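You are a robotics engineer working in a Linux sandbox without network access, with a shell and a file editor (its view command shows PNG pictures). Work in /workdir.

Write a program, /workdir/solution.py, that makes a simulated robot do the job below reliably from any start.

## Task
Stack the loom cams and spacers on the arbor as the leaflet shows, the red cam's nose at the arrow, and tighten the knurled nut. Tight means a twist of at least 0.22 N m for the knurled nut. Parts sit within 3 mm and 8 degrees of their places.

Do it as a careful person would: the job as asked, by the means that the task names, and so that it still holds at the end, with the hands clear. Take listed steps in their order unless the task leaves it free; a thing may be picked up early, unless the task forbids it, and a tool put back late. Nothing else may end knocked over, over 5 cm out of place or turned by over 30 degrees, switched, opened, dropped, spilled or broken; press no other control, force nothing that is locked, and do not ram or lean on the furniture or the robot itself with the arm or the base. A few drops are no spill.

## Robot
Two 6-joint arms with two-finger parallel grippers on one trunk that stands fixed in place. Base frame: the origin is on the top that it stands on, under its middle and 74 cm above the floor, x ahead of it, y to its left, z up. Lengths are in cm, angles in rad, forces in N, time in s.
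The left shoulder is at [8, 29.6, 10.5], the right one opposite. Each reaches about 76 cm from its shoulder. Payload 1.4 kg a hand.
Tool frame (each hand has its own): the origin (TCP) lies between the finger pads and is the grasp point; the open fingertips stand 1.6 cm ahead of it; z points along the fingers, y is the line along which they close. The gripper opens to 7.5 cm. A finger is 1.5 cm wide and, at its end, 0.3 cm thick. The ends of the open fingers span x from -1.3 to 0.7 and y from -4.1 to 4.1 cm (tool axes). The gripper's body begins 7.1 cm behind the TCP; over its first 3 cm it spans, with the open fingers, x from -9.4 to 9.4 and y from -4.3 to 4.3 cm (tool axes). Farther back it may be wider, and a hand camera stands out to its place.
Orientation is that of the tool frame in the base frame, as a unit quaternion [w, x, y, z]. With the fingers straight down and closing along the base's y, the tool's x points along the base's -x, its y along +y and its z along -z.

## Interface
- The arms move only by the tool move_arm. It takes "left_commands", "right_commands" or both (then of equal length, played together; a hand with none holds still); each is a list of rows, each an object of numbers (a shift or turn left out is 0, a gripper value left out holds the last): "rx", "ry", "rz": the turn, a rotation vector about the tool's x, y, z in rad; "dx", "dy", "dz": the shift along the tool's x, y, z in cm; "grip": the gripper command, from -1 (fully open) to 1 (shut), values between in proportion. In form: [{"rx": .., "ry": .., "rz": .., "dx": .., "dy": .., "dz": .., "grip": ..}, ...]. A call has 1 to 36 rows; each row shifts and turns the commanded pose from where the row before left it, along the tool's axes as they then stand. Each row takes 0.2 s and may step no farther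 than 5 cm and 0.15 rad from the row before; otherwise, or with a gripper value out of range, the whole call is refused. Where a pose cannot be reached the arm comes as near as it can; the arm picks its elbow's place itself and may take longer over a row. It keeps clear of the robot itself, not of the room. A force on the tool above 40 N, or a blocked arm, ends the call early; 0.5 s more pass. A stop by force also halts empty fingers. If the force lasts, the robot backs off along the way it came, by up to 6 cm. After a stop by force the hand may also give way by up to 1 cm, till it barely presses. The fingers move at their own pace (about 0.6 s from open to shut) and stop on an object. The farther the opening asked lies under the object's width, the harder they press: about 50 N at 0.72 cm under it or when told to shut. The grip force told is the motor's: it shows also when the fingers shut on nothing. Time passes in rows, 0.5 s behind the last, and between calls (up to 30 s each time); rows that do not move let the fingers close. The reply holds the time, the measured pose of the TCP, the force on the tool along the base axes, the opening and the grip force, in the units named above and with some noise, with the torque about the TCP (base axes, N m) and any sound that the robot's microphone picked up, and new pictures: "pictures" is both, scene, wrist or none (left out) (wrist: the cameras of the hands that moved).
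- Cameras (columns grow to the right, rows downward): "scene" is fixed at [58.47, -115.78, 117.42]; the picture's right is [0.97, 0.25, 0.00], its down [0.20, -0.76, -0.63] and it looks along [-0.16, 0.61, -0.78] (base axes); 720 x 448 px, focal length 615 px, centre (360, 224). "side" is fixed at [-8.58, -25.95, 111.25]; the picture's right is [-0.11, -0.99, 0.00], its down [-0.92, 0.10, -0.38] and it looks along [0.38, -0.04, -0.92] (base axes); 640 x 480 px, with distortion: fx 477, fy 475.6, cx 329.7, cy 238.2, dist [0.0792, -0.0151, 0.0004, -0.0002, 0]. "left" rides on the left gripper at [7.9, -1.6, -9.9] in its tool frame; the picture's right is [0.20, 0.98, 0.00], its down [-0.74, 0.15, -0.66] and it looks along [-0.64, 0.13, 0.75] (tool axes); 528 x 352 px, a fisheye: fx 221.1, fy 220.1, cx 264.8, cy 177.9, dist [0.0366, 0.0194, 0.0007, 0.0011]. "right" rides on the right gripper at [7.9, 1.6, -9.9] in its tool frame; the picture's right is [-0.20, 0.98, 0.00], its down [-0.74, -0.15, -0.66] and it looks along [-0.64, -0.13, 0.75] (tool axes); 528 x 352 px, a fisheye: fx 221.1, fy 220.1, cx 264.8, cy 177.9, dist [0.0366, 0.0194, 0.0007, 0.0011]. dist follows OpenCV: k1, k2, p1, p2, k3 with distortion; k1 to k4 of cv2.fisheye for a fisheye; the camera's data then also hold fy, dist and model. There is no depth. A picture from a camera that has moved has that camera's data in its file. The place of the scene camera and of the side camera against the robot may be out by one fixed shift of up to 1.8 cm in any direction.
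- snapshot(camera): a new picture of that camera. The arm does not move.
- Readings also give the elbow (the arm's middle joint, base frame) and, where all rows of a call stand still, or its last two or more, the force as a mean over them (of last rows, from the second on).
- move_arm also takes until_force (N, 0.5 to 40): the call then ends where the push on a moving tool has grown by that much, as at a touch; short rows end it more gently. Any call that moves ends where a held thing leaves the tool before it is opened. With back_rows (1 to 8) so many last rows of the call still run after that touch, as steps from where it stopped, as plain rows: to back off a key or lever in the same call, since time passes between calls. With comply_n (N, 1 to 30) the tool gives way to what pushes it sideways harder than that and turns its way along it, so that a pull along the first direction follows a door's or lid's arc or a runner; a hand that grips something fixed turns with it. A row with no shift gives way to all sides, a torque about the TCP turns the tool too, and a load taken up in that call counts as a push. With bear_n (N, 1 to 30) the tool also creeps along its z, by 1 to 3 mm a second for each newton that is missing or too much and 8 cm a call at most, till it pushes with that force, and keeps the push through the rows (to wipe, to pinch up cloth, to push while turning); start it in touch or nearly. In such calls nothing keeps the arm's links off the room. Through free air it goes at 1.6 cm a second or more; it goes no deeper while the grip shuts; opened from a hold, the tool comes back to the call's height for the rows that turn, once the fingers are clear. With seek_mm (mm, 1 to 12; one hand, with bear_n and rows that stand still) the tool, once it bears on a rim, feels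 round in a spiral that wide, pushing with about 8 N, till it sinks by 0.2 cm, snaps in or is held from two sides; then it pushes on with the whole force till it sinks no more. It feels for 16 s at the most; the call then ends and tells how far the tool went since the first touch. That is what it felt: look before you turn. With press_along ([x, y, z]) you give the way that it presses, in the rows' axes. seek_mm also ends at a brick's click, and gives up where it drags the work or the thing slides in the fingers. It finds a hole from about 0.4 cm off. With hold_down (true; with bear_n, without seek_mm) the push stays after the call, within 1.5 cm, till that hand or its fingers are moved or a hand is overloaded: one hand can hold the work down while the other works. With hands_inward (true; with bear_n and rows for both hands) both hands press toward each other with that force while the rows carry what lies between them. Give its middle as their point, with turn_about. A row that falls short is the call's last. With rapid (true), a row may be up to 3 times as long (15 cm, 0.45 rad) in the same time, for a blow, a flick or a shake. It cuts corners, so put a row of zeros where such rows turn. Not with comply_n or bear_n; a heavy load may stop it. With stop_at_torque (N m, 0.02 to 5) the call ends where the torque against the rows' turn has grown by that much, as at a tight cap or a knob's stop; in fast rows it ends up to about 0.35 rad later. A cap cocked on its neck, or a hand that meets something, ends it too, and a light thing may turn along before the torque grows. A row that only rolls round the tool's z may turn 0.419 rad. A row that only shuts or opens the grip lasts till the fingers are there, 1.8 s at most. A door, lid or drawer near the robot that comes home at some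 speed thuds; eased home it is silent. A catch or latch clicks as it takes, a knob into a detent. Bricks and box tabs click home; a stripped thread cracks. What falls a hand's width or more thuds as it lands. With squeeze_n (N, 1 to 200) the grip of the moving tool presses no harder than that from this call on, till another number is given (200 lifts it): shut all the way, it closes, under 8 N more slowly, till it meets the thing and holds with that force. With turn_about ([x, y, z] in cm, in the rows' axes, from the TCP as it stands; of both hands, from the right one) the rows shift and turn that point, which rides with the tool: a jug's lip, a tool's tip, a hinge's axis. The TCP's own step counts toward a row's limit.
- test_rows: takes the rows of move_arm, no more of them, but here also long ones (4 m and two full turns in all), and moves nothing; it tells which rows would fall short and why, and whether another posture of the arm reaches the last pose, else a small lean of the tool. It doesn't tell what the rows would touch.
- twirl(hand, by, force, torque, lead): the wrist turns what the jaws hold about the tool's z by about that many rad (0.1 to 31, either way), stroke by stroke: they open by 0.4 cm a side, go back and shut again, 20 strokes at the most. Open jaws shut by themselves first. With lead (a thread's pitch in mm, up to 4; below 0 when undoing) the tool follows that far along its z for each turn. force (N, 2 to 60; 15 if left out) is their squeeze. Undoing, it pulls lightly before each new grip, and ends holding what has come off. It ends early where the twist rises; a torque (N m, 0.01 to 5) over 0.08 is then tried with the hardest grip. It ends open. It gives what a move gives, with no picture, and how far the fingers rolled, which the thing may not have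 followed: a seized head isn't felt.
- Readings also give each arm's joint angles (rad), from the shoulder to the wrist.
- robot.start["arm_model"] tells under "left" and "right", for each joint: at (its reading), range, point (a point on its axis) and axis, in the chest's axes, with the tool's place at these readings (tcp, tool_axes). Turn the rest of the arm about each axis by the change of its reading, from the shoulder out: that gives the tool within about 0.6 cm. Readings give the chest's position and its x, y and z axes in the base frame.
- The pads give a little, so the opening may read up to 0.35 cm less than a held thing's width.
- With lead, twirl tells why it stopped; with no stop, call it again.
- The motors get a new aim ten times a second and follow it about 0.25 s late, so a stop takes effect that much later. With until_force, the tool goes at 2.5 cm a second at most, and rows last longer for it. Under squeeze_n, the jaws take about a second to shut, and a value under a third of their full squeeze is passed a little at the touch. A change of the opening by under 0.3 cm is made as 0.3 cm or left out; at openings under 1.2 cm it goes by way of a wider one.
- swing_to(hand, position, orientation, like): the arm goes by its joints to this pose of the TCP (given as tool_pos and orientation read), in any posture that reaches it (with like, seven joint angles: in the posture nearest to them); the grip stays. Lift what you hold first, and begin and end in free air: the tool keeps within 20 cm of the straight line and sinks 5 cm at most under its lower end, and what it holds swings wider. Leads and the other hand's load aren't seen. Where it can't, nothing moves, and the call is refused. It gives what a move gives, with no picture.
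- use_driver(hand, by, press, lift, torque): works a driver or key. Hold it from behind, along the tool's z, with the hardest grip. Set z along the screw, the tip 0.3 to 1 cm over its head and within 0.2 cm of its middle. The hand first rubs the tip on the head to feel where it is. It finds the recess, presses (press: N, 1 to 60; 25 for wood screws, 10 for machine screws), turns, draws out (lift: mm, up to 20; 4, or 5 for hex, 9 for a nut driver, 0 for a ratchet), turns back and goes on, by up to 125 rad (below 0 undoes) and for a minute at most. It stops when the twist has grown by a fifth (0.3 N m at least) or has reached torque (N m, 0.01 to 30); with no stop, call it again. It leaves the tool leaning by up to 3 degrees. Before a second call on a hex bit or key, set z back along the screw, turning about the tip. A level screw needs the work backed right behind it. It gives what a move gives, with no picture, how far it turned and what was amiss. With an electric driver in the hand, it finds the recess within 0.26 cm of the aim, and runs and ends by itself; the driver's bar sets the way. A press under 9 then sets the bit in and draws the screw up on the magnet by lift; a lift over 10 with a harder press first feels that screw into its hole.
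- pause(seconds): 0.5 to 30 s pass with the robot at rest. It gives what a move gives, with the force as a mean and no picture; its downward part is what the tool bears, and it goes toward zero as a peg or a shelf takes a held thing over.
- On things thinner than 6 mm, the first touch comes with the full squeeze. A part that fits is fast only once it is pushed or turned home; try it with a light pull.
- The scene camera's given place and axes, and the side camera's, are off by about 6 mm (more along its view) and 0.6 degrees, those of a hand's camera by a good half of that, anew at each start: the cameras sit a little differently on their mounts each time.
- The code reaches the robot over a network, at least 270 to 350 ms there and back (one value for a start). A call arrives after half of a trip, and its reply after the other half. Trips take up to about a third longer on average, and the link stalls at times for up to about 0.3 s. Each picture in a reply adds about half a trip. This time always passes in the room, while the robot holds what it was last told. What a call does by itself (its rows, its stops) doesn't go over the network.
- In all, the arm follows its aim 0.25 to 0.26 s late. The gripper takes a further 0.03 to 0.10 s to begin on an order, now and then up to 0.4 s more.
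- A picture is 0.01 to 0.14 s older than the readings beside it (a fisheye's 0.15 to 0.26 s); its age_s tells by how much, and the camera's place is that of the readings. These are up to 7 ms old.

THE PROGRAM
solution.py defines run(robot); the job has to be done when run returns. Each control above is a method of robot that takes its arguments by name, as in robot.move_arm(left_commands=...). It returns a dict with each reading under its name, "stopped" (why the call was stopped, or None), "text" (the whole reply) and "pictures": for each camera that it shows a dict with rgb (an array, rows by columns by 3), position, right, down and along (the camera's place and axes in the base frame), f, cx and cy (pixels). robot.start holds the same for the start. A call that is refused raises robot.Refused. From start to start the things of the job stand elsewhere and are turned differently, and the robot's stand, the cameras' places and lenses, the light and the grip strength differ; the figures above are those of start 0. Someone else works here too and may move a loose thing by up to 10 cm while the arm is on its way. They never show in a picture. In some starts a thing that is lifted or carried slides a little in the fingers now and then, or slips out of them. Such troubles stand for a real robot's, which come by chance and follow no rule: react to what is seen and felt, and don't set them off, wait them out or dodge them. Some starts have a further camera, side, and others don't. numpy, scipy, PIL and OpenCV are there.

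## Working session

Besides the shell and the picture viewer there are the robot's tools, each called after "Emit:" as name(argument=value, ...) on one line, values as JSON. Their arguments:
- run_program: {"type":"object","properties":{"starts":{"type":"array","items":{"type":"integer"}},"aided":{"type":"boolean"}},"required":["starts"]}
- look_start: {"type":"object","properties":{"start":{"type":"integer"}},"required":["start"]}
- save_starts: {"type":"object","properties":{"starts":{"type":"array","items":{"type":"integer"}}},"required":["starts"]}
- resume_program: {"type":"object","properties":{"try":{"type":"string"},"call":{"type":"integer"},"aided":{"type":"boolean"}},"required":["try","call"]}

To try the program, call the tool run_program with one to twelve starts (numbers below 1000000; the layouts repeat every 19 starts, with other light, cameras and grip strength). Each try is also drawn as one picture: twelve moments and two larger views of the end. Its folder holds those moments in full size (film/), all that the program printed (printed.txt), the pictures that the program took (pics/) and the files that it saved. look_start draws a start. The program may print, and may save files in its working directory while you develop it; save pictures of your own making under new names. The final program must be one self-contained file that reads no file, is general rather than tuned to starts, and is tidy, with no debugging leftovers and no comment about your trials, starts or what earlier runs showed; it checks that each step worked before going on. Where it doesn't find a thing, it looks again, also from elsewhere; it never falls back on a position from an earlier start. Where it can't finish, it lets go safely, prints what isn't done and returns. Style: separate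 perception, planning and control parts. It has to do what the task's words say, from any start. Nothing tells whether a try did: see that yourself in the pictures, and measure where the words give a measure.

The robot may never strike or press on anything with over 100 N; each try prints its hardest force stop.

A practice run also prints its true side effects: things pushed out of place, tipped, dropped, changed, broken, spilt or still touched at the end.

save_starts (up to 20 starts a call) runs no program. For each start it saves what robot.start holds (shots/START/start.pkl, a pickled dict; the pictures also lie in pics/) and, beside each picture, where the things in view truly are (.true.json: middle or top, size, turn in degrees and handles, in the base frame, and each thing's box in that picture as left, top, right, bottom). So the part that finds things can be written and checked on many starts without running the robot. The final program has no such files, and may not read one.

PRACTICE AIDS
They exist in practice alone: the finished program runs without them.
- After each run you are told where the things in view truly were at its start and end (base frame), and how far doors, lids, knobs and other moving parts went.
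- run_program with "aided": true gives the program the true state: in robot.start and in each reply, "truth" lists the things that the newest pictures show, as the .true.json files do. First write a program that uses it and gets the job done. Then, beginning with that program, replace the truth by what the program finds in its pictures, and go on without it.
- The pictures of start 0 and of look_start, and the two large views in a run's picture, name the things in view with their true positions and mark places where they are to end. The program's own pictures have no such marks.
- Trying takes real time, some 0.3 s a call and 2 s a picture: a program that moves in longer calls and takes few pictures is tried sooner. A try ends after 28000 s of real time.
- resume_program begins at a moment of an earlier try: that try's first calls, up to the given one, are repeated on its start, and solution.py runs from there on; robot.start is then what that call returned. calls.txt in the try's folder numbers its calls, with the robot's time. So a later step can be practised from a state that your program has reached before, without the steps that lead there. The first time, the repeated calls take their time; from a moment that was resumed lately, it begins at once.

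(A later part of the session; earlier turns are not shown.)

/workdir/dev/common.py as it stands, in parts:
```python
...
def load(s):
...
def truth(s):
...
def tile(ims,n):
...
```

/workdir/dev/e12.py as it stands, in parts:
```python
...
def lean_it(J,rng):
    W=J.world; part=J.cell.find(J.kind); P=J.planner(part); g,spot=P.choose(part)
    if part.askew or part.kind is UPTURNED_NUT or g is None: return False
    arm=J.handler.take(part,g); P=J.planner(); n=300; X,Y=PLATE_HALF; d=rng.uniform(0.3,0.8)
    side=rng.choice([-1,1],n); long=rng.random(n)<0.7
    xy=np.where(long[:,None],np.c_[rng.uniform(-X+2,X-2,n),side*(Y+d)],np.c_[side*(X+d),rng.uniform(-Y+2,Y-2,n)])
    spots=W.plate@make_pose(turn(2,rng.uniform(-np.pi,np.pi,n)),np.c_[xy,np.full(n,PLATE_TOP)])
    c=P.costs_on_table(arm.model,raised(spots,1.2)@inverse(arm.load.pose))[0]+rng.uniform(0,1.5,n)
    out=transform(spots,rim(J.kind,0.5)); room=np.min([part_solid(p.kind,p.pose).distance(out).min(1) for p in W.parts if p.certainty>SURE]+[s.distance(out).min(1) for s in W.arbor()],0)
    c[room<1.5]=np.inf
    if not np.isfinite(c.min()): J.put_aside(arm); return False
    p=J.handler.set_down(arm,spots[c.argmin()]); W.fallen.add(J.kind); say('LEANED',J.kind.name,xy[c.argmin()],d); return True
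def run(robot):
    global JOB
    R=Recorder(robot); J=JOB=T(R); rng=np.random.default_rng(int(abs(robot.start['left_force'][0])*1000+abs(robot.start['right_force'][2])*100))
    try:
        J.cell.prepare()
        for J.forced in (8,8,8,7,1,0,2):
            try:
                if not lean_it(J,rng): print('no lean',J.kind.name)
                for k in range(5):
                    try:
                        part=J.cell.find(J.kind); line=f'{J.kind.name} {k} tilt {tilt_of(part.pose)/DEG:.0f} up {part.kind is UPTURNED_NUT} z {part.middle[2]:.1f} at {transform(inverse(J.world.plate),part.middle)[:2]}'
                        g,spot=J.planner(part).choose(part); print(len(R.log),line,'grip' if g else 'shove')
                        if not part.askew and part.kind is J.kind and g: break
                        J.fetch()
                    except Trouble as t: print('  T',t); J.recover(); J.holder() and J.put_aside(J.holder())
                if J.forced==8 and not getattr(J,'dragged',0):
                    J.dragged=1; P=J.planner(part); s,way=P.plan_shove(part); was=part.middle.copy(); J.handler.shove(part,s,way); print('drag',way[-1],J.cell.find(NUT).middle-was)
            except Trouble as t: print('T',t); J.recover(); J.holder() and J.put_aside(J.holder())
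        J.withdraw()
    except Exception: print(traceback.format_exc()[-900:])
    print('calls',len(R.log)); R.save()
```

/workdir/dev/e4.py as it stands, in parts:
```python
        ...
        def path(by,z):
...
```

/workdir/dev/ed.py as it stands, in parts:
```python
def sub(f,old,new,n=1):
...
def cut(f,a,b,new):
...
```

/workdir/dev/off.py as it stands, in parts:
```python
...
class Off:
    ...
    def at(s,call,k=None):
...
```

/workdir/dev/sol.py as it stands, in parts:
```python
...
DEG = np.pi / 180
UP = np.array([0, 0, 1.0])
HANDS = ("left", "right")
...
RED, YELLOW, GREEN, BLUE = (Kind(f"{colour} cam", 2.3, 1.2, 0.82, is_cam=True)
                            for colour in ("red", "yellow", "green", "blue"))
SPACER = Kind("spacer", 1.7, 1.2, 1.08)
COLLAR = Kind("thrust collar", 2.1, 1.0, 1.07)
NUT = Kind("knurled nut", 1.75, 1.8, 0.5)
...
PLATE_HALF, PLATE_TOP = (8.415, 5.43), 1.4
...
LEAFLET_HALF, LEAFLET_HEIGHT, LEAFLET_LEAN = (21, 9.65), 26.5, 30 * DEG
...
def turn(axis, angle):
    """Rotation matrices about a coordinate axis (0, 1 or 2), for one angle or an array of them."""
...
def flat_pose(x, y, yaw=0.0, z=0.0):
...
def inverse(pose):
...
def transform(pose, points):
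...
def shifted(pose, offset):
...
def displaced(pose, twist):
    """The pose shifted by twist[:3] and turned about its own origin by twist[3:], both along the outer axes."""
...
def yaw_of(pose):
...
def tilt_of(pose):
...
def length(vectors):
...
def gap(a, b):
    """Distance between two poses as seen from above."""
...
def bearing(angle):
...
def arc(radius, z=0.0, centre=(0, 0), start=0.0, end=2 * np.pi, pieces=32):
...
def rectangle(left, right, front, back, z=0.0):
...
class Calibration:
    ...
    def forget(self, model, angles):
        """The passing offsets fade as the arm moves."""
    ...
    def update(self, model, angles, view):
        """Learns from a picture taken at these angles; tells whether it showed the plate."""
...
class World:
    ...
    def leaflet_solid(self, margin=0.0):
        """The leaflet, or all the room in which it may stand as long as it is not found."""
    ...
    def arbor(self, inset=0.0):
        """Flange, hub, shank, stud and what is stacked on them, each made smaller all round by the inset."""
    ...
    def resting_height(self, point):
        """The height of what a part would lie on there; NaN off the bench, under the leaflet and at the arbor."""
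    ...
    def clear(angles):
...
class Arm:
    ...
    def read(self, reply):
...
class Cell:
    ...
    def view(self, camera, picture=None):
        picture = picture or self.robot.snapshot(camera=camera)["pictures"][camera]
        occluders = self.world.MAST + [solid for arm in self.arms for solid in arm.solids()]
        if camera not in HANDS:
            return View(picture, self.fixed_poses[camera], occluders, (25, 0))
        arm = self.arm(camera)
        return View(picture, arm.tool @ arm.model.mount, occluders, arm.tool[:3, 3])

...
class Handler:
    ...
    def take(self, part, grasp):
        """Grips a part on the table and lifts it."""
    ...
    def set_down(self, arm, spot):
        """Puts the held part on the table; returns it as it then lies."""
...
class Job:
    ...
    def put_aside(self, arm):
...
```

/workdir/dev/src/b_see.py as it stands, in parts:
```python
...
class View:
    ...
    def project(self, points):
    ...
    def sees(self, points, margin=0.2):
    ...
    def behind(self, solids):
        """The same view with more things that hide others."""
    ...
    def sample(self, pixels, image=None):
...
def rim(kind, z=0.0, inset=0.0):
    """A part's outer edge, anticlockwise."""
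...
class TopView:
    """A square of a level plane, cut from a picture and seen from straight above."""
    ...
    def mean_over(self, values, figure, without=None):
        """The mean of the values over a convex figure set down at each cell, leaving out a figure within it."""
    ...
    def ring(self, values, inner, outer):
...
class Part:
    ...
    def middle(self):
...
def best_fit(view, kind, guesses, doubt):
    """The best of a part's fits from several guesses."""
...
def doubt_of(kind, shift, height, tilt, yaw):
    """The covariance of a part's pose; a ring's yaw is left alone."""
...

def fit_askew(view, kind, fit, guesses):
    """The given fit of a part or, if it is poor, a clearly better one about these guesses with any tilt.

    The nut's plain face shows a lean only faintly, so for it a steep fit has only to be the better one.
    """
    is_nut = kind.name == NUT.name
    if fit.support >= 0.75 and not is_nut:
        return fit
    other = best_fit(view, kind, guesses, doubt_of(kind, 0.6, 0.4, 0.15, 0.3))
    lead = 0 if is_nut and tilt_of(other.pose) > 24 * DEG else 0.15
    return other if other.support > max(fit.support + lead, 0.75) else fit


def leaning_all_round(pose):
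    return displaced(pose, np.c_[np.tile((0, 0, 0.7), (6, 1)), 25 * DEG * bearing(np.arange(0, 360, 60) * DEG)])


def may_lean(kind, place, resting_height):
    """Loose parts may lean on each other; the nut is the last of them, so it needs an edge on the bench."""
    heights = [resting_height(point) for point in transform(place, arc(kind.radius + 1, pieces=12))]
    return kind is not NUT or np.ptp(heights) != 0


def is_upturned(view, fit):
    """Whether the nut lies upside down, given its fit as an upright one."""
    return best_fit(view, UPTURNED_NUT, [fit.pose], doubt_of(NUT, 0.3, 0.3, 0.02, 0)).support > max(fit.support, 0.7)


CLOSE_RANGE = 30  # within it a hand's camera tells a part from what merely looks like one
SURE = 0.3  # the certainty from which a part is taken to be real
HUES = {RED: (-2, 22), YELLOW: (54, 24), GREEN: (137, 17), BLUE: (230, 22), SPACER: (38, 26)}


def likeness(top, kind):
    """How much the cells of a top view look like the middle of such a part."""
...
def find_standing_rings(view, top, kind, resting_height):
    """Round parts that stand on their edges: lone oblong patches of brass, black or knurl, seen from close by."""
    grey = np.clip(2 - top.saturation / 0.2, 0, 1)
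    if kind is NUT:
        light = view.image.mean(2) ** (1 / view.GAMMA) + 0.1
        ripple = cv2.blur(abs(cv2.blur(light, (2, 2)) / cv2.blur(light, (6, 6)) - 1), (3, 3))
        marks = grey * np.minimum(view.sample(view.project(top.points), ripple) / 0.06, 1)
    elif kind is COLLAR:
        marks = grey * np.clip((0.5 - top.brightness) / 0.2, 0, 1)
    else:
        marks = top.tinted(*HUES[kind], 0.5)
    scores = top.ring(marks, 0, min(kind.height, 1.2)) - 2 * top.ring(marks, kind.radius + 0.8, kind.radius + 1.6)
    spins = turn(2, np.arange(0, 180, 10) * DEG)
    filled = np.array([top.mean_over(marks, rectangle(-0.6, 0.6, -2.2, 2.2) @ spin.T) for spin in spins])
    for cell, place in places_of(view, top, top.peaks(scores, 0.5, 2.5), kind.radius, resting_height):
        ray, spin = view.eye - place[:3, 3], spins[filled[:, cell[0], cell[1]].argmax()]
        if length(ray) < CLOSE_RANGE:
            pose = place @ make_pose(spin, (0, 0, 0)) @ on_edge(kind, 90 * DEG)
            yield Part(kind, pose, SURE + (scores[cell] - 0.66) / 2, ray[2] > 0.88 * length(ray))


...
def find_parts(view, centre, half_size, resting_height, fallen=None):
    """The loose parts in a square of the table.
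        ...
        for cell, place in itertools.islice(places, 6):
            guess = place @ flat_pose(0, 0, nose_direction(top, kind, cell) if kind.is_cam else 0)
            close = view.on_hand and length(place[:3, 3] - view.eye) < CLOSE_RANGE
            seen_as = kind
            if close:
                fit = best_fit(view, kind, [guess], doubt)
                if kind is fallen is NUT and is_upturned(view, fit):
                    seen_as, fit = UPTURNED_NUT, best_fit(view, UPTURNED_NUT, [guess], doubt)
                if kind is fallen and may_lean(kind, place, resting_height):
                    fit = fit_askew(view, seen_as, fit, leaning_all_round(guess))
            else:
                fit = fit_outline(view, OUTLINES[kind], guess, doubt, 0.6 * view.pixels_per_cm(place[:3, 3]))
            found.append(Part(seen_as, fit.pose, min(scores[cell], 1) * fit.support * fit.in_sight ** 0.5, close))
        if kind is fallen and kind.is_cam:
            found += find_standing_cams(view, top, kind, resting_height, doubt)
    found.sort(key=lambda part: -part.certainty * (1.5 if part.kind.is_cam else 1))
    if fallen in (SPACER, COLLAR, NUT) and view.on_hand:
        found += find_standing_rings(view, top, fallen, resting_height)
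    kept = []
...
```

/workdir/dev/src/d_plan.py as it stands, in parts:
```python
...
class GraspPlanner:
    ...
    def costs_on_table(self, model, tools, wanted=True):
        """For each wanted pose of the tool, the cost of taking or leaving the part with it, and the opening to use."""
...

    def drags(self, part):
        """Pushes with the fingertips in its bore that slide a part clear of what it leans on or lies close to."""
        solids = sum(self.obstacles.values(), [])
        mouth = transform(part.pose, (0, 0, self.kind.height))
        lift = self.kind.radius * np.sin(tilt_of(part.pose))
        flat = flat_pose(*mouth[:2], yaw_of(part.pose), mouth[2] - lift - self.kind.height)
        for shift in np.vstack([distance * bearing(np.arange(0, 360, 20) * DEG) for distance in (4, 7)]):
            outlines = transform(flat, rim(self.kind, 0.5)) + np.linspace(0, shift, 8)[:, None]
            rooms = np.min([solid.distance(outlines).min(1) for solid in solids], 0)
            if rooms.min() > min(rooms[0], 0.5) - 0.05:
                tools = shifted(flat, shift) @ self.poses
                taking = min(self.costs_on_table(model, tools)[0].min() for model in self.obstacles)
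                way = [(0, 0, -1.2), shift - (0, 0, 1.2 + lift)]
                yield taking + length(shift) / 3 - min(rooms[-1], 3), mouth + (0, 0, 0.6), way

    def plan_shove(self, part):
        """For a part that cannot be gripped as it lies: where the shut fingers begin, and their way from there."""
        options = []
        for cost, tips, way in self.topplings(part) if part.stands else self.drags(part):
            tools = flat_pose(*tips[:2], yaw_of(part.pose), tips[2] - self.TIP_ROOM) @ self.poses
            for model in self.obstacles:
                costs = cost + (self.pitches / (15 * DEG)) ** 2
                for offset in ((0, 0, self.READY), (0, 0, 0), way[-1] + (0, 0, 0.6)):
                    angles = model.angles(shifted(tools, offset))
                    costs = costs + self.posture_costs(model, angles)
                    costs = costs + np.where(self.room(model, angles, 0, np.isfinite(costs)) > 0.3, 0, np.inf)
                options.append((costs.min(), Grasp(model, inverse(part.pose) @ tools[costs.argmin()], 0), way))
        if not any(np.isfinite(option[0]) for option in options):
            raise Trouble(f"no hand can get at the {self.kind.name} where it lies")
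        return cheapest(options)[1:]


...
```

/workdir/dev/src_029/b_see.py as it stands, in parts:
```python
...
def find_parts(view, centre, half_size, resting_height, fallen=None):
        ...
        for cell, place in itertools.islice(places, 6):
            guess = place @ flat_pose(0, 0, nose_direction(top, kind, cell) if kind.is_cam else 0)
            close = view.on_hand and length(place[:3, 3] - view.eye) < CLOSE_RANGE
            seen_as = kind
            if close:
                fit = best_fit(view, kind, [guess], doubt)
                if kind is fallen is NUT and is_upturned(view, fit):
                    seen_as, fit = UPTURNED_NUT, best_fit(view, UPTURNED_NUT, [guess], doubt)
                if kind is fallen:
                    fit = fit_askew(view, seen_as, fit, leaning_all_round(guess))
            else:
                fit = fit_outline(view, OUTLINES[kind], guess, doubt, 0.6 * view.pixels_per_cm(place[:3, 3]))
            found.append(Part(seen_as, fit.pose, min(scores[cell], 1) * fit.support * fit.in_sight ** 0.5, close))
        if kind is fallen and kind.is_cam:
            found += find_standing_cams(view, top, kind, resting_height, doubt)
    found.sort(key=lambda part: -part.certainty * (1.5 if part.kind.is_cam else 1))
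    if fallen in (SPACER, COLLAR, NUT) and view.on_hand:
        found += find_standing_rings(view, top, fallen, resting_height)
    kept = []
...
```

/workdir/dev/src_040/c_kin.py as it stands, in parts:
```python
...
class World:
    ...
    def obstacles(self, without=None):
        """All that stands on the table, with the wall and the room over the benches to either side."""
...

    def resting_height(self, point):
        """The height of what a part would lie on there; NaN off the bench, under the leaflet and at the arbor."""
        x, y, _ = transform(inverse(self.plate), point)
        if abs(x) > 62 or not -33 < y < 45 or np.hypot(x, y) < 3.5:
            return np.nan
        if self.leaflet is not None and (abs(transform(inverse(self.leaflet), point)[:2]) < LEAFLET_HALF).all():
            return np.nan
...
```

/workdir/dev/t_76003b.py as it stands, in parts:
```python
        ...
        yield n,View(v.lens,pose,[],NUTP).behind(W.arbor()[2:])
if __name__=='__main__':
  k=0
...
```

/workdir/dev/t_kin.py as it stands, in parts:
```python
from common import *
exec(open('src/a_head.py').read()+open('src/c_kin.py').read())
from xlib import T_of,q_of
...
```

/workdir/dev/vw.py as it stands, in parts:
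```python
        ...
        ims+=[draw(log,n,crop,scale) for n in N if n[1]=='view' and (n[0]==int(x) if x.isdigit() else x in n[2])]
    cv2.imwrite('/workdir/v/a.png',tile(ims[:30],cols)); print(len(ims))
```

```bash
cd /workdir/dev; export OMP_NUM_THREADS=1 OPENBLAS_NUM_THREADS=1; cat > t_edge.py <<'E'
from off import *
def close_views(run,first,last,target,most=24,slant=32):
    O=Off(run)
    for i,(name,k,r) in enumerate(O.log):
        if first<=i<=last and name=='snapshot' and k['camera'] in HANDS:
            v=O.at(i); W=O.J.world; a=O.arm
            O.J.cell.calibration.forget(a.model,a.angles); O.J.cell.calibration.update(a.model,a.angles,v); v=O.J.cell.view(a.hand,v.lens)
            t=transform(W.plate,target); ray=v.eye-t
            if length(ray)<most and np.arccos(ray[2]/length(ray))<slant*DEG and v.behind(W.arbor()[2:]).sees(t[None])[0]: yield i,O,v,t
if __name__=='__main__':
    ims=[]
    for run,a,b,t in (('043_start5',30,400,(3,-7.3,1.8)),('043_start9',30,400,(10.6,0.4,1.7)),('043_start3',100,110,(-10.6,-8.3,1.8)),('043_start3',175,182,(-1.1,7,1.6)),('043_start3',205,210,(-9.7,.7,1.2)),('043_start3',228,234,(-10.6,-1,1.2)),('043_start13',145,151,(-9.4,3.7,1.5)),('043_start13',168,174,(9.4,-1.9,1.4)),('043_start13',205,300,(-4.4,6.6,1.4))):
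        for k,(i,O,v,t) in enumerate(close_views(run,a,b,t,30,35)):
            if k>=5: break
            c=v.project(t[None])[0]; im=cv2.getRectSubPix(np.ascontiguousarray(v.lens['rgb'][:,:,::-1]),(120,120),tuple(map(float,c))); im=cv2.resize(im,(200,200),interpolation=cv2.INTER_CUBIC); cv2.putText(im,f'{run[9:]} {i} {length(v.eye-t):.0f}',(3,14),0,.5,(0,0,255)); ims.append(im)
    print(len(ims)); cv2.imwrite('/workdir/v/a.png',tile(ims[:28],7))
E
python t_edge.py
```

```text
26
```

View /workdir/v/a.png

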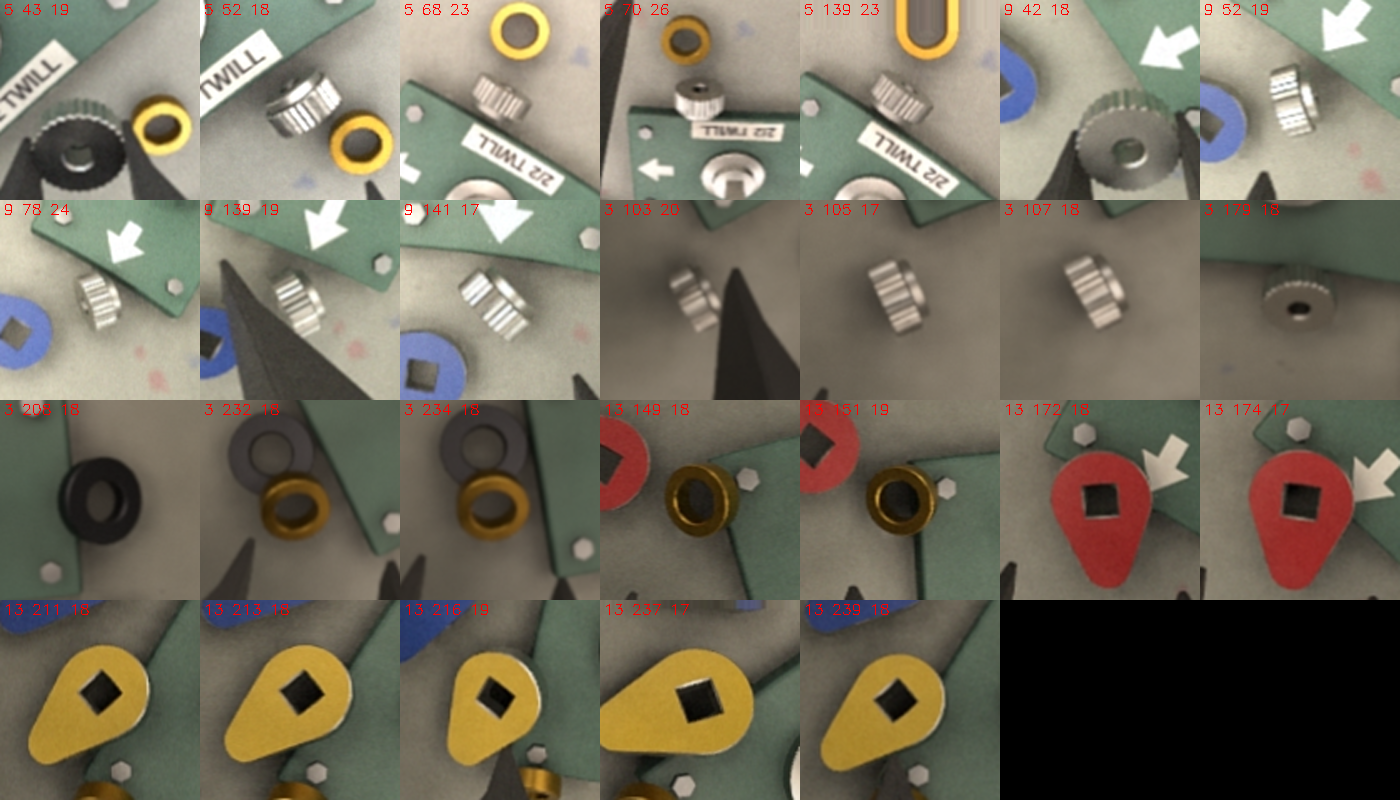

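```bash
cd /workdir; export OMP_NUM_THREADS=1 OPENBLAS_NUM_THREADS=1; python - <<'E'
import sys; sys.path.insert(0,'/workdir/dev')
from ed import sub,cut
cut('b_see.py','def fit_askew(','def is_upturned','''def leaning_all_round(pose):
    return displaced(pose, np.c_[np.tile((0, 0, 0.7), (6, 1)), 25 * DEG * bearing(np.arange(0, 360, 60) * DEG)])


def fit_askew(view, kind, fit, place, resting_height):
    """The given fit of a part that lies flat at this place, or a better one of it leaning on something.

    A lean with the raised side on the plate is likely; any other has to be plain to see.  Loose parts may lean on
    each other, but the nut is the last of them.
    """
    at_edge = np.ptp([resting_height(point) for point in transform(place, rim(kind, inset=-1)[::2])]) != 0
    if not at_edge and (fit.support >= 0.75 or kind.name == NUT.name):
        return fit
    other = best_fit(view, kind, leaning_all_round(place), doubt_of(kind, 0.6, 0.4, 0.15, 0.3))
    underside = transform(other.pose, rim(kind, inset=-0.3))
    low, high = (resting_height(point) for point in underside[underside[:, 2].argsort()[[0, -1]]])
    lead = 0 if high > low else 0.15
    return other if other.support >= max(fit.support + lead, 0.75) else fit


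''')
sub('b_see.py','''                if kind is fallen and may_lean(kind, place, resting_height):
                    fit = fit_askew(view, seen_as, fit, leaning_all_round(guess))
''','''                if kind is fallen:
                    fit = fit_askew(view, seen_as, fit, guess, resting_height)
''')
E
python dev/build.py; cd dev; cat > t_edge2.py <<'E'
from t_edge import *
real=sol.best_fit; seen=[]
def spy(view,kind,guesses,doubt):
    f=real(view,kind,guesses,doubt); seen.append((kind,len(guesses),f)); return f
sol.best_fit=spy
for run,a,b,t,kind in (('043_start3',175,182,(-1.1,7,1.6),NUT),('043_start3',205,210,(-9.7,.7,1.2),COLLAR),('043_start3',228,234,(-10.6,-1,1.2),SPACER),('043_start3',278,335,(5,6.5,1.6),RED),('043_start13',145,151,(-9.4,3.7,1.5),SPACER),('043_start13',168,200,(9.4,-1.9,1.4),RED),('043_start13',205,300,(-4.4,6.6,1.4),YELLOW)):
    for i,O,v,tt in close_views(run,a,b,t,24,22):
        W=O.J.world; seen.clear(); P=[p for p in find_parts(v.behind(W.arbor()[2:]),tt,9,W.resting_height,kind) if p.kind.name==kind.name and length(p.middle-tt)<3]
        print(run,i,kind.name,[(round(float(p.certainty),2),round(tilt_of(p.pose)/DEG),round(np.arctan2(*(inverse(W.plate)@p.pose)[1::-1,2])/DEG),round(float(p.middle[2]),1)) for p in P],[(n,round(float(f.support),2),round(tilt_of(f.pose)/DEG)) for k,n,f in seen if k is kind and length(f.pose[:3,3]-tt)<3])
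E
python t_edge2.py; python t_76003b.py | grep -E "^(48[13]|493|502|52[13]|780)"
```

```text
043_start3 179 knurled nut [(0.36, 0, 35, 1.2)] [(1, 0.6, 0), (6, 0.5, 41)]
043_start3 208 thrust collar [(0.62, 26, 179, 1.3)] [(1, 0.63, 0), (6, 0.77, 26)]
043_start3 232 spacer [(0.66, 0, -103, 1.4)] [(1, 0.75, 0), (6, 0.84, 23)]
043_start3 234 spacer [(0.7, 0, 10, 1.5)] [(1, 0.77, 0), (6, 0.85, 22)]
043_start3 281 red cam [(0.69, 27, 90, 1.7)] [(1, 0.46, 0), (6, 1.0, 27), (1, 0.18, 0)]
043_start3 283 red cam [(0.71, 26, 91, 1.6)] [(1, 0.58, 0), (6, 1.0, 26), (1, 0.18, 0), (6, 0.25, 23)]
043_start3 303 red cam [(0.82, 27, 91, 1.7)] [(1, 0.83, 0), (6, 1.0, 27)]
043_start3 305 red cam [(0.73, 27, 90, 1.7)] [(1, 0.54, 0), (6, 1.0, 27)]
043_start3 330 red cam [(0.81, 27, 90, 1.7)] [(1, 0.61, 0), (6, 1.0, 27), (6, 0.22, 29)]
043_start3 332 red cam [(0.68, 27, 91, 1.6)] [(1, 0.58, 0), (6, 1.0, 27), (1, 0.18, 0), (6, 0.22, 24)]
043_start13 149 spacer [(0.65, 0, 168, 1.7)] [(1, 0.75, 0), (6, 0.77, 16)]
043_start13 151 spacer [(0.9, 9, 164, 0.5)] [(1, 0.77, 1), (6, 0.94, 9)]
043_start13 172 red cam [(0.86, 17, 3, 1.8)] [(1, 0.74, 1), (6, 1.0, 17), (6, 0.26, 26)]
043_start13 174 red cam [(0.86, 16, 4, 1.8)] [(1, 0.69, 1), (6, 1.0, 16)]
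043_start13 187 red cam [(0.86, 14, 7, 1.7)] [(1, 0.75, 2), (6, 1.0, 14)]
043_start13 211 yellow cam [(0.78, 26, 89, 1.5)] [(1, 0.85, 0), (6, 1.0, 26), (6, 0.25, 22)]
043_start13 213 yellow cam [(0.8, 26, 89, 1.5)] [(1, 0.94, 0), (6, 1.0, 26)]
043_start13 239 yellow cam [(0.77, 25, 88, 1.4)] [(1, 0.89, 0), (6, 1.0, 25)]
043_start13 241 yellow cam [(0.81, 25, 88, 1.5)] [(1, 0.86, 0), (6, 1.0, 25)]
043_start13 252 yellow cam [(0.83, 26, 88, 1.5)] [(1, 0.78, 1), (6, 1.0, 26)]
043_start13 254 yellow cam [(0.83, 26, 88, 1.4)] [(1, 0.9, 0), (6, 1.0, 26)]
043_start13 274 yellow cam [(0.73, 26, 89, 1.4)] [(1, 0.57, 1), (6, 1.0, 26)]
043_start13 276 yellow cam [(0.76, 26, 89, 1.5)] [(1, 0.64, 0), (6, 1.0, 26)]
043_start13 295 yellow cam [(0.82, 23, 87, 1.4)] [(1, 0.97, 0), (6, 1.0, 23)]
043_start13 297 yellow cam [(0.8, 24, 88, 1.4)] [(1, 0.83, 0), (6, 1.0, 24)]
481 slant 19 off-face 12 [(True, 0.22, 26, -43, [0.2, 0.0, -0.0])]
483 slant 9 off-face 23 [(True, 0.57, 30, -49, [0.1, 0.1, -0.1])]
493 slant 8 off-face 23 [(True, 0.52, 30, -46, [0.1, 0.1, -0.0])]
502 slant 8 off-face 25 [(True, 0.59, 30, -50, [0.1, 0.2, -0.1])]
521 slant 20 off-face 13 [(True, 0.35, 23, -72, [0.1, -0.0, -0.1])]
523 slant 8 off-face 23 [(True, 0.6, 31, -51, [-0.0, 0.0, -0.1])]
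780 slant 9 off-face 23 [(True, 0.67, 31, -51, [-0.0, 0.0, 0.0])]
```

```bash
cd /workdir/dev; export OMP_NUM_THREADS=1 OPENBLAS_NUM_THREADS=1; cat > t_edge3.py <<'E'
from t_edge import *
ims=[]
for run,a,b,t in (('043_start5',48,200,(3,-7.3,1.8)),('043_start9',48,200,(10.6,0.4,1.7)),('043_start3',104,108,(-10.6,-8.3,1.8))):
    for i,O,v,tt in close_views(run,a,b,t,28,30):
        W=O.J.world; v=v.behind(W.arbor()[2:]); top=TopView(v,tt,8,1.2,0.2); kind=NUT
        grey = np.clip(2 - top.saturation / 0.2, 0, 1); light = v.image.mean(2) ** (1 / v.GAMMA) + 0.1
        ripple = cv2.blur(abs(cv2.blur(light, (2, 2)) / cv2.blur(light, (6, 6)) - 1), (3, 3))
        marks = grey * np.minimum(v.sample(v.project(top.points), ripple) / 0.06, 1)
        A,B=top.ring(marks, 0, 1.2),top.ring(marks, kind.radius + 0.8, kind.radius + 1.6); c=np.unravel_index((A-2*B)[28:52,28:52].argmax(),(24,24)); c=(c[0]+28,c[1]+28)
        P=[p for p in find_parts(v,tt,9,W.resting_height,kind) if length(p.middle-tt)<3]
        print(run,i,'in %.2f round %.2f'%(A[c],B[c]),[(p.kind.name,round(float(p.certainty),2),round(tilt_of(p.pose)/DEG),bool(p.seen_closely)) for p in P])
        ims.append(cv2.resize(np.uint8(np.dstack([marks]*3)*255),(160,160)))
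cv2.imwrite('/workdir/v/a.png',tile(ims[:16],8))
E
python t_edge3.py
```

```text
043_start5 52 in 0.90 round 0.23 []
043_start5 68 in 0.90 round 0.33 []
043_start5 139 in 0.89 round 0.34 []
043_start9 52 in 0.89 round 0.20 []
043_start9 78 in 0.96 round 0.25 []
043_start9 141 in 0.90 round 0.27 []
043_start9 154 in 0.96 round 0.26 []
043_start9 166 in 0.97 round 0.25 []
043_start3 105 in 0.95 round 0.06 [('knurled nut', 0.39, 90, True)]
043_start3 107 in 0.95 round 0.06 [('knurled nut', 0.39, 90, True)]
```

View /workdir/v/a.png

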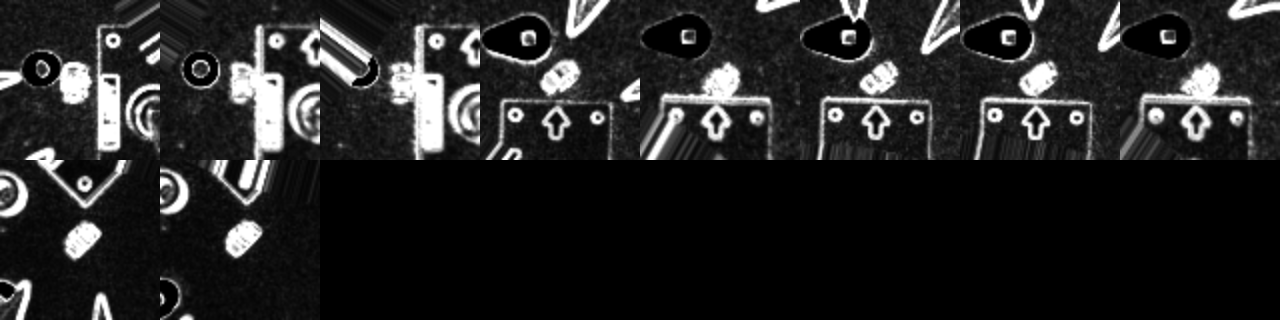

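```bash
cd /workdir; export OMP_NUM_THREADS=1 OPENBLAS_NUM_THREADS=1; python - <<'E'
import sys; sys.path.insert(0,'/workdir/dev')
from ed import sub,cut
cut('c_kin.py','    def resting_height(self, point):','','''    def resting_height(self, points):
        """The height of what a part would lie on there; NaN off the bench, under the leaflet and at the arbor."""
        x, y, _ = np.moveaxis(transform(inverse(self.plate), points), -1, 0)
        barred = (abs(x) > 62) | (y < -33) | (y > 45) | (np.hypot(x, y) < 3.5)
        if self.leaflet is not None:
            barred |= (abs(transform(inverse(self.leaflet), points)[..., :2]) < LEAFLET_HALF).all(-1)
        return np.where(barred, np.nan, PLATE_TOP * ((abs(x) < PLATE_HALF[0]) & (abs(y) < PLATE_HALF[1])))
''')
sub('b_see.py','''    at_edge = np.ptp([resting_height(point) for point in transform(place, rim(kind, inset=-1)[::2])]) != 0
''','''    at_edge = np.ptp(resting_height(transform(place, rim(kind, inset=-1)))) != 0
''')
sub('b_see.py','''    low, high = (resting_height(point) for point in underside[underside[:, 2].argsort()[[0, -1]]])
''','''    low, high = resting_height(underside[underside[:, 2].argsort()[[0, -1]]])
''')
sub('b_see.py','''    scores = top.ring(marks, 0, min(kind.height, 1.2)) - 2 * top.ring(marks, kind.radius + 0.8, kind.radius + 1.6)
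    spins = turn(2, np.arange(0, 180, 10) * DEG)
    filled = np.array([top.mean_over(marks, rectangle(-0.6, 0.6, -2.2, 2.2) @ spin.T) for spin in spins])
''','''    bare = ~maximum_filter(resting_height(top.points) != 0, 9)

    def mean_marks(*figures):
        """Seen from the bare table, the marks on the plate and the leaflet do not count."""
        return np.where(bare, top.mean_over(marks * bare, *figures), top.mean_over(marks, *figures))

    scores = top.ring(marks, 0, min(kind.height, 1.2)) - 2 * mean_marks(arc(kind.radius + 1.6), arc(kind.radius + 0.8))
    spins = turn(2, np.arange(0, 180, 10) * DEG)
    filled = np.array([mean_marks(rectangle(-0.6, 0.6, -2.2, 2.2) @ spin.T) for spin in spins])
''')
cut('d_plan.py','    def drags(self, part):','    def plan_shove','''    def slides(self, part):
        """Pushes that slide a part clear of what it leans on or lies close to.

        The fingertips drag it by its bore, but they do not fit the nut's, so that is pushed from behind.
        """
        solids = sum(self.obstacles.values(), [])
        mouth = transform(part.pose, (0, 0, self.kind.height))
        lift = self.kind.radius * np.sin(tilt_of(part.pose))
        flat = flat_pose(*mouth[:2], yaw_of(part.pose), mouth[2] - lift - self.kind.height)
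        for distance, forward in itertools.product((4, 7), bearing(np.arange(0, 360, 20) * DEG)):
            outlines = transform(flat, rim(self.kind, 0.5)) + np.linspace(0, distance * forward, 8)[:, None]
            rooms = np.min([solid.distance(outlines).min(1) for solid in solids], 0)
            if rooms.min() > min(rooms[0], 0.5) - 0.05:
                tools = shifted(flat, distance * forward) @ self.poses
                taking = min(self.costs_on_table(model, tools)[0].min() for model in self.obstacles)
                cost, down = taking + distance / 3 - min(rooms[-1], 3), -(1.4 + lift) * UP
                if self.kind is NUT:
                    yield cost, part.middle - 3 * forward, [(distance + 0.6) * forward]
                else:
                    yield cost, mouth + 0.6 * UP, [down, down + distance * forward]

''')
sub('d_plan.py','self.drags(part)','self.slides(part)')
s=open('dev/e12.py').read()
s=s.replace("""    if not np.isfinite(c.min()): J.put_aside(arm); return False
""","""    if not np.isfinite(c.min()):
        if spot is not None: J.handler.set_down(arm,spot); return lean_it(J,rng)
        J.put_aside(arm); return False
""").replace("d=rng.uniform(0.3,0.8)","d=rng.uniform(0.3,0.8) if J.kind is not NUT else rng.uniform(0.3,1.1)").replace("(8,8,8,7,1,0,2)","(7,1,0,2,8,8,8)").replace("for k in range(5):","for k in range(6):").replace("                    except Trouble as t: print('  T',t);","                    except NotFound as t: print('  NF'); raise\n                    except Trouble as t: print('  T',t);")
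s=s.replace("c[room<1.5]=np.inf","c[room<3]=np.inf").replace("if not part.askew and part.kind is J.kind and g: break","""if not part.askew and part.kind is J.kind and g:
                            if gap(part.pose,J.world.plate)<13:
                                arm=J.handler.take(part,g); J.put_aside(arm); print('   taken')
                            break""")
open('dev/e12.py','w').write(s)
E
python dev/build.py dev/rec.py dev/e12.py; python dev/lint.py; cd dev; sed -i 's/bool(p.seen_closely))/bool(p.seen_closely),round(np.arctan2(*(inverse(W.plate)@p.pose)[1::-1,2])\/DEG))/' t_edge3.py; python t_edge3.py; cat t_stand2.py | head -30
```

```text
once: ['__add__']
undefined: {'trouble', 'refusal'}
2098 lines; 0 long []
043_start5 52 in 0.90 round 0.23 [('knurled nut', 0.37, 90, True, 110)]
043_start5 68 in 0.90 round 0.33 [('knurled nut', 0.36, 90, True, 140)]
043_start5 139 in 0.89 round 0.34 [('knurled nut', 0.36, 90, True, 120)]
043_start9 52 in 0.89 round 0.20 [('knurled nut', 0.29, 90, True, 138)]
043_start9 78 in 0.96 round 0.25 [('knurled nut', 0.38, 90, True, 168)]
043_start9 141 in 0.90 round 0.27 [('knurled nut', 0.29, 90, True, 148)]
043_start9 154 in 0.96 round 0.26 [('knurled nut', 0.32, 90, True, 148)]
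043_start9 166 in 0.97 round 0.25 [('knurled nut', 0.38, 90, True, 178)]
043_start3 105 in 0.95 round 0.06 [('knurled nut', 0.4, 90, True, 175)]
043_start3 107 in 0.95 round 0.06 [('knurled nut', 0.4, 90, True, -175)]
from off import *
O=Off('029_start10'); c=np.array([9.3,-1.8,1.9]); ims=[]
for j in (186,187,254,255,190,195,205):
    v=O.at(j); W=O.J.world; v=v.behind(W.arbor()[2:]+([W.leaflet_solid()] if W.leaflet is not None else []))
    centre,half=(v.eye,26) if v.on_hand else (W.plate[:3,3],62)
    top=TopView(v,centre,half,1.2,0.2); kind=YELLOW
    n,lab,stats,mid=cv2.connectedComponentsWithStats(np.uint8(top.tinted(*HUES[kind],0.5)>0.5))
    print(j,'eye',v.eye.round(0),'col',v.colours(c[None]), 'sees',v.sees(c[None]))
    for s,m in zip(stats[1:],mid[1:]):
        p=top.points[int(m[1]),int(m[0])]
        if s[4]*.04>0.5: print('   blob',p,s[4]*.04)
    cells=[(int(r),int(cc)) for (cc,r),s in zip(mid,stats) if 4<s[4]*.04<70]
    doubt = doubt_of(kind, 0.6, 0.45, 0.02, 0.3) if v.on_hand else doubt_of(kind, 0.6, 1e-3, 1e-4, 0.3)
    for _,place in places_of(v,top,cells,2.0,W.resting_height):
        ray=v.eye-place[:3,3]; fits=[]
        for flank, aside in itertools.product((FLANK, -FLANK), np.arange(-66, 67, 22) * DEG):
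            stance = on_edge(kind, flank)
            stance = shifted(stance, -transform(stance, (1.0, 0, kind.height)) * (1, 1, 0))
            guess = place @ flat_pose(0, 0, np.arctan2(ray[1], ray[0]) + aside)
            fit = fit_outline(v, OUTLINES[kind].moved(stance), guess, doubt, 0.6 * v.pixels_per_cm(guess[:3, 3]))
            fits.append(replace(fit, pose=fit.pose @ stance))
        f=max(fits,key=lambda f:f.support); print('   place',place[:3,3],[round(f.support,2) for f in fits],f.in_sight,f.pose[:3,2])
        ims.append(overlay(v,[(OUTLINES[kind],f.pose)],30,300,str(j)))
if ims: cv2.imwrite('/tmp/a.png',tile(ims[:8],4))
```

```bash
cd /workdir/dev; export OMP_NUM_THREADS=1 OPENBLAS_NUM_THREADS=1; cat > t_edge4.py <<'E'
from off import *
import time
run,nut=(('043_start5',(19.5,1)),('043_start9',(27.2,-1.6)))[int(sys.argv[1])]; O=Off(run); n=0; T=0
for i,(name,k,r) in enumerate(O.log):
    if 50<i<260 and name=='snapshot' and k['camera'] in HANDS:
        v=O.at(i); W=O.J.world; v=v.behind(W.arbor()[2:]+[W.leaflet_solid()]); t=time.time(); top=TopView(v,v.eye,26,1.2,0.2); n+=1
        for p in find_standing_rings(v,top,NUT,W.resting_height):
            if p.certainty>0.26 and length(p.middle[:2]-nut)>3: print(run,i,round(float(p.certainty),2),bool(p.seen_closely),transform(inverse(W.plate),p.middle))
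        T+=time.time()-t
print(n,'views',T/n)
E
(python t_edge4.py 0 > /tmp/b0.txt &  python t_edge4.py 1 > /tmp/b1.txt; wait); cat /tmp/b0.txt /tmp/b1.txt
```

```text
64 views 0.20405367761850357
043_start9 69 0.27 True [  3.65 -11.26   1.75]
043_start9 245 0.29 True [  3.58 -11.3    1.75]
63 views 0.2064699331919352
```

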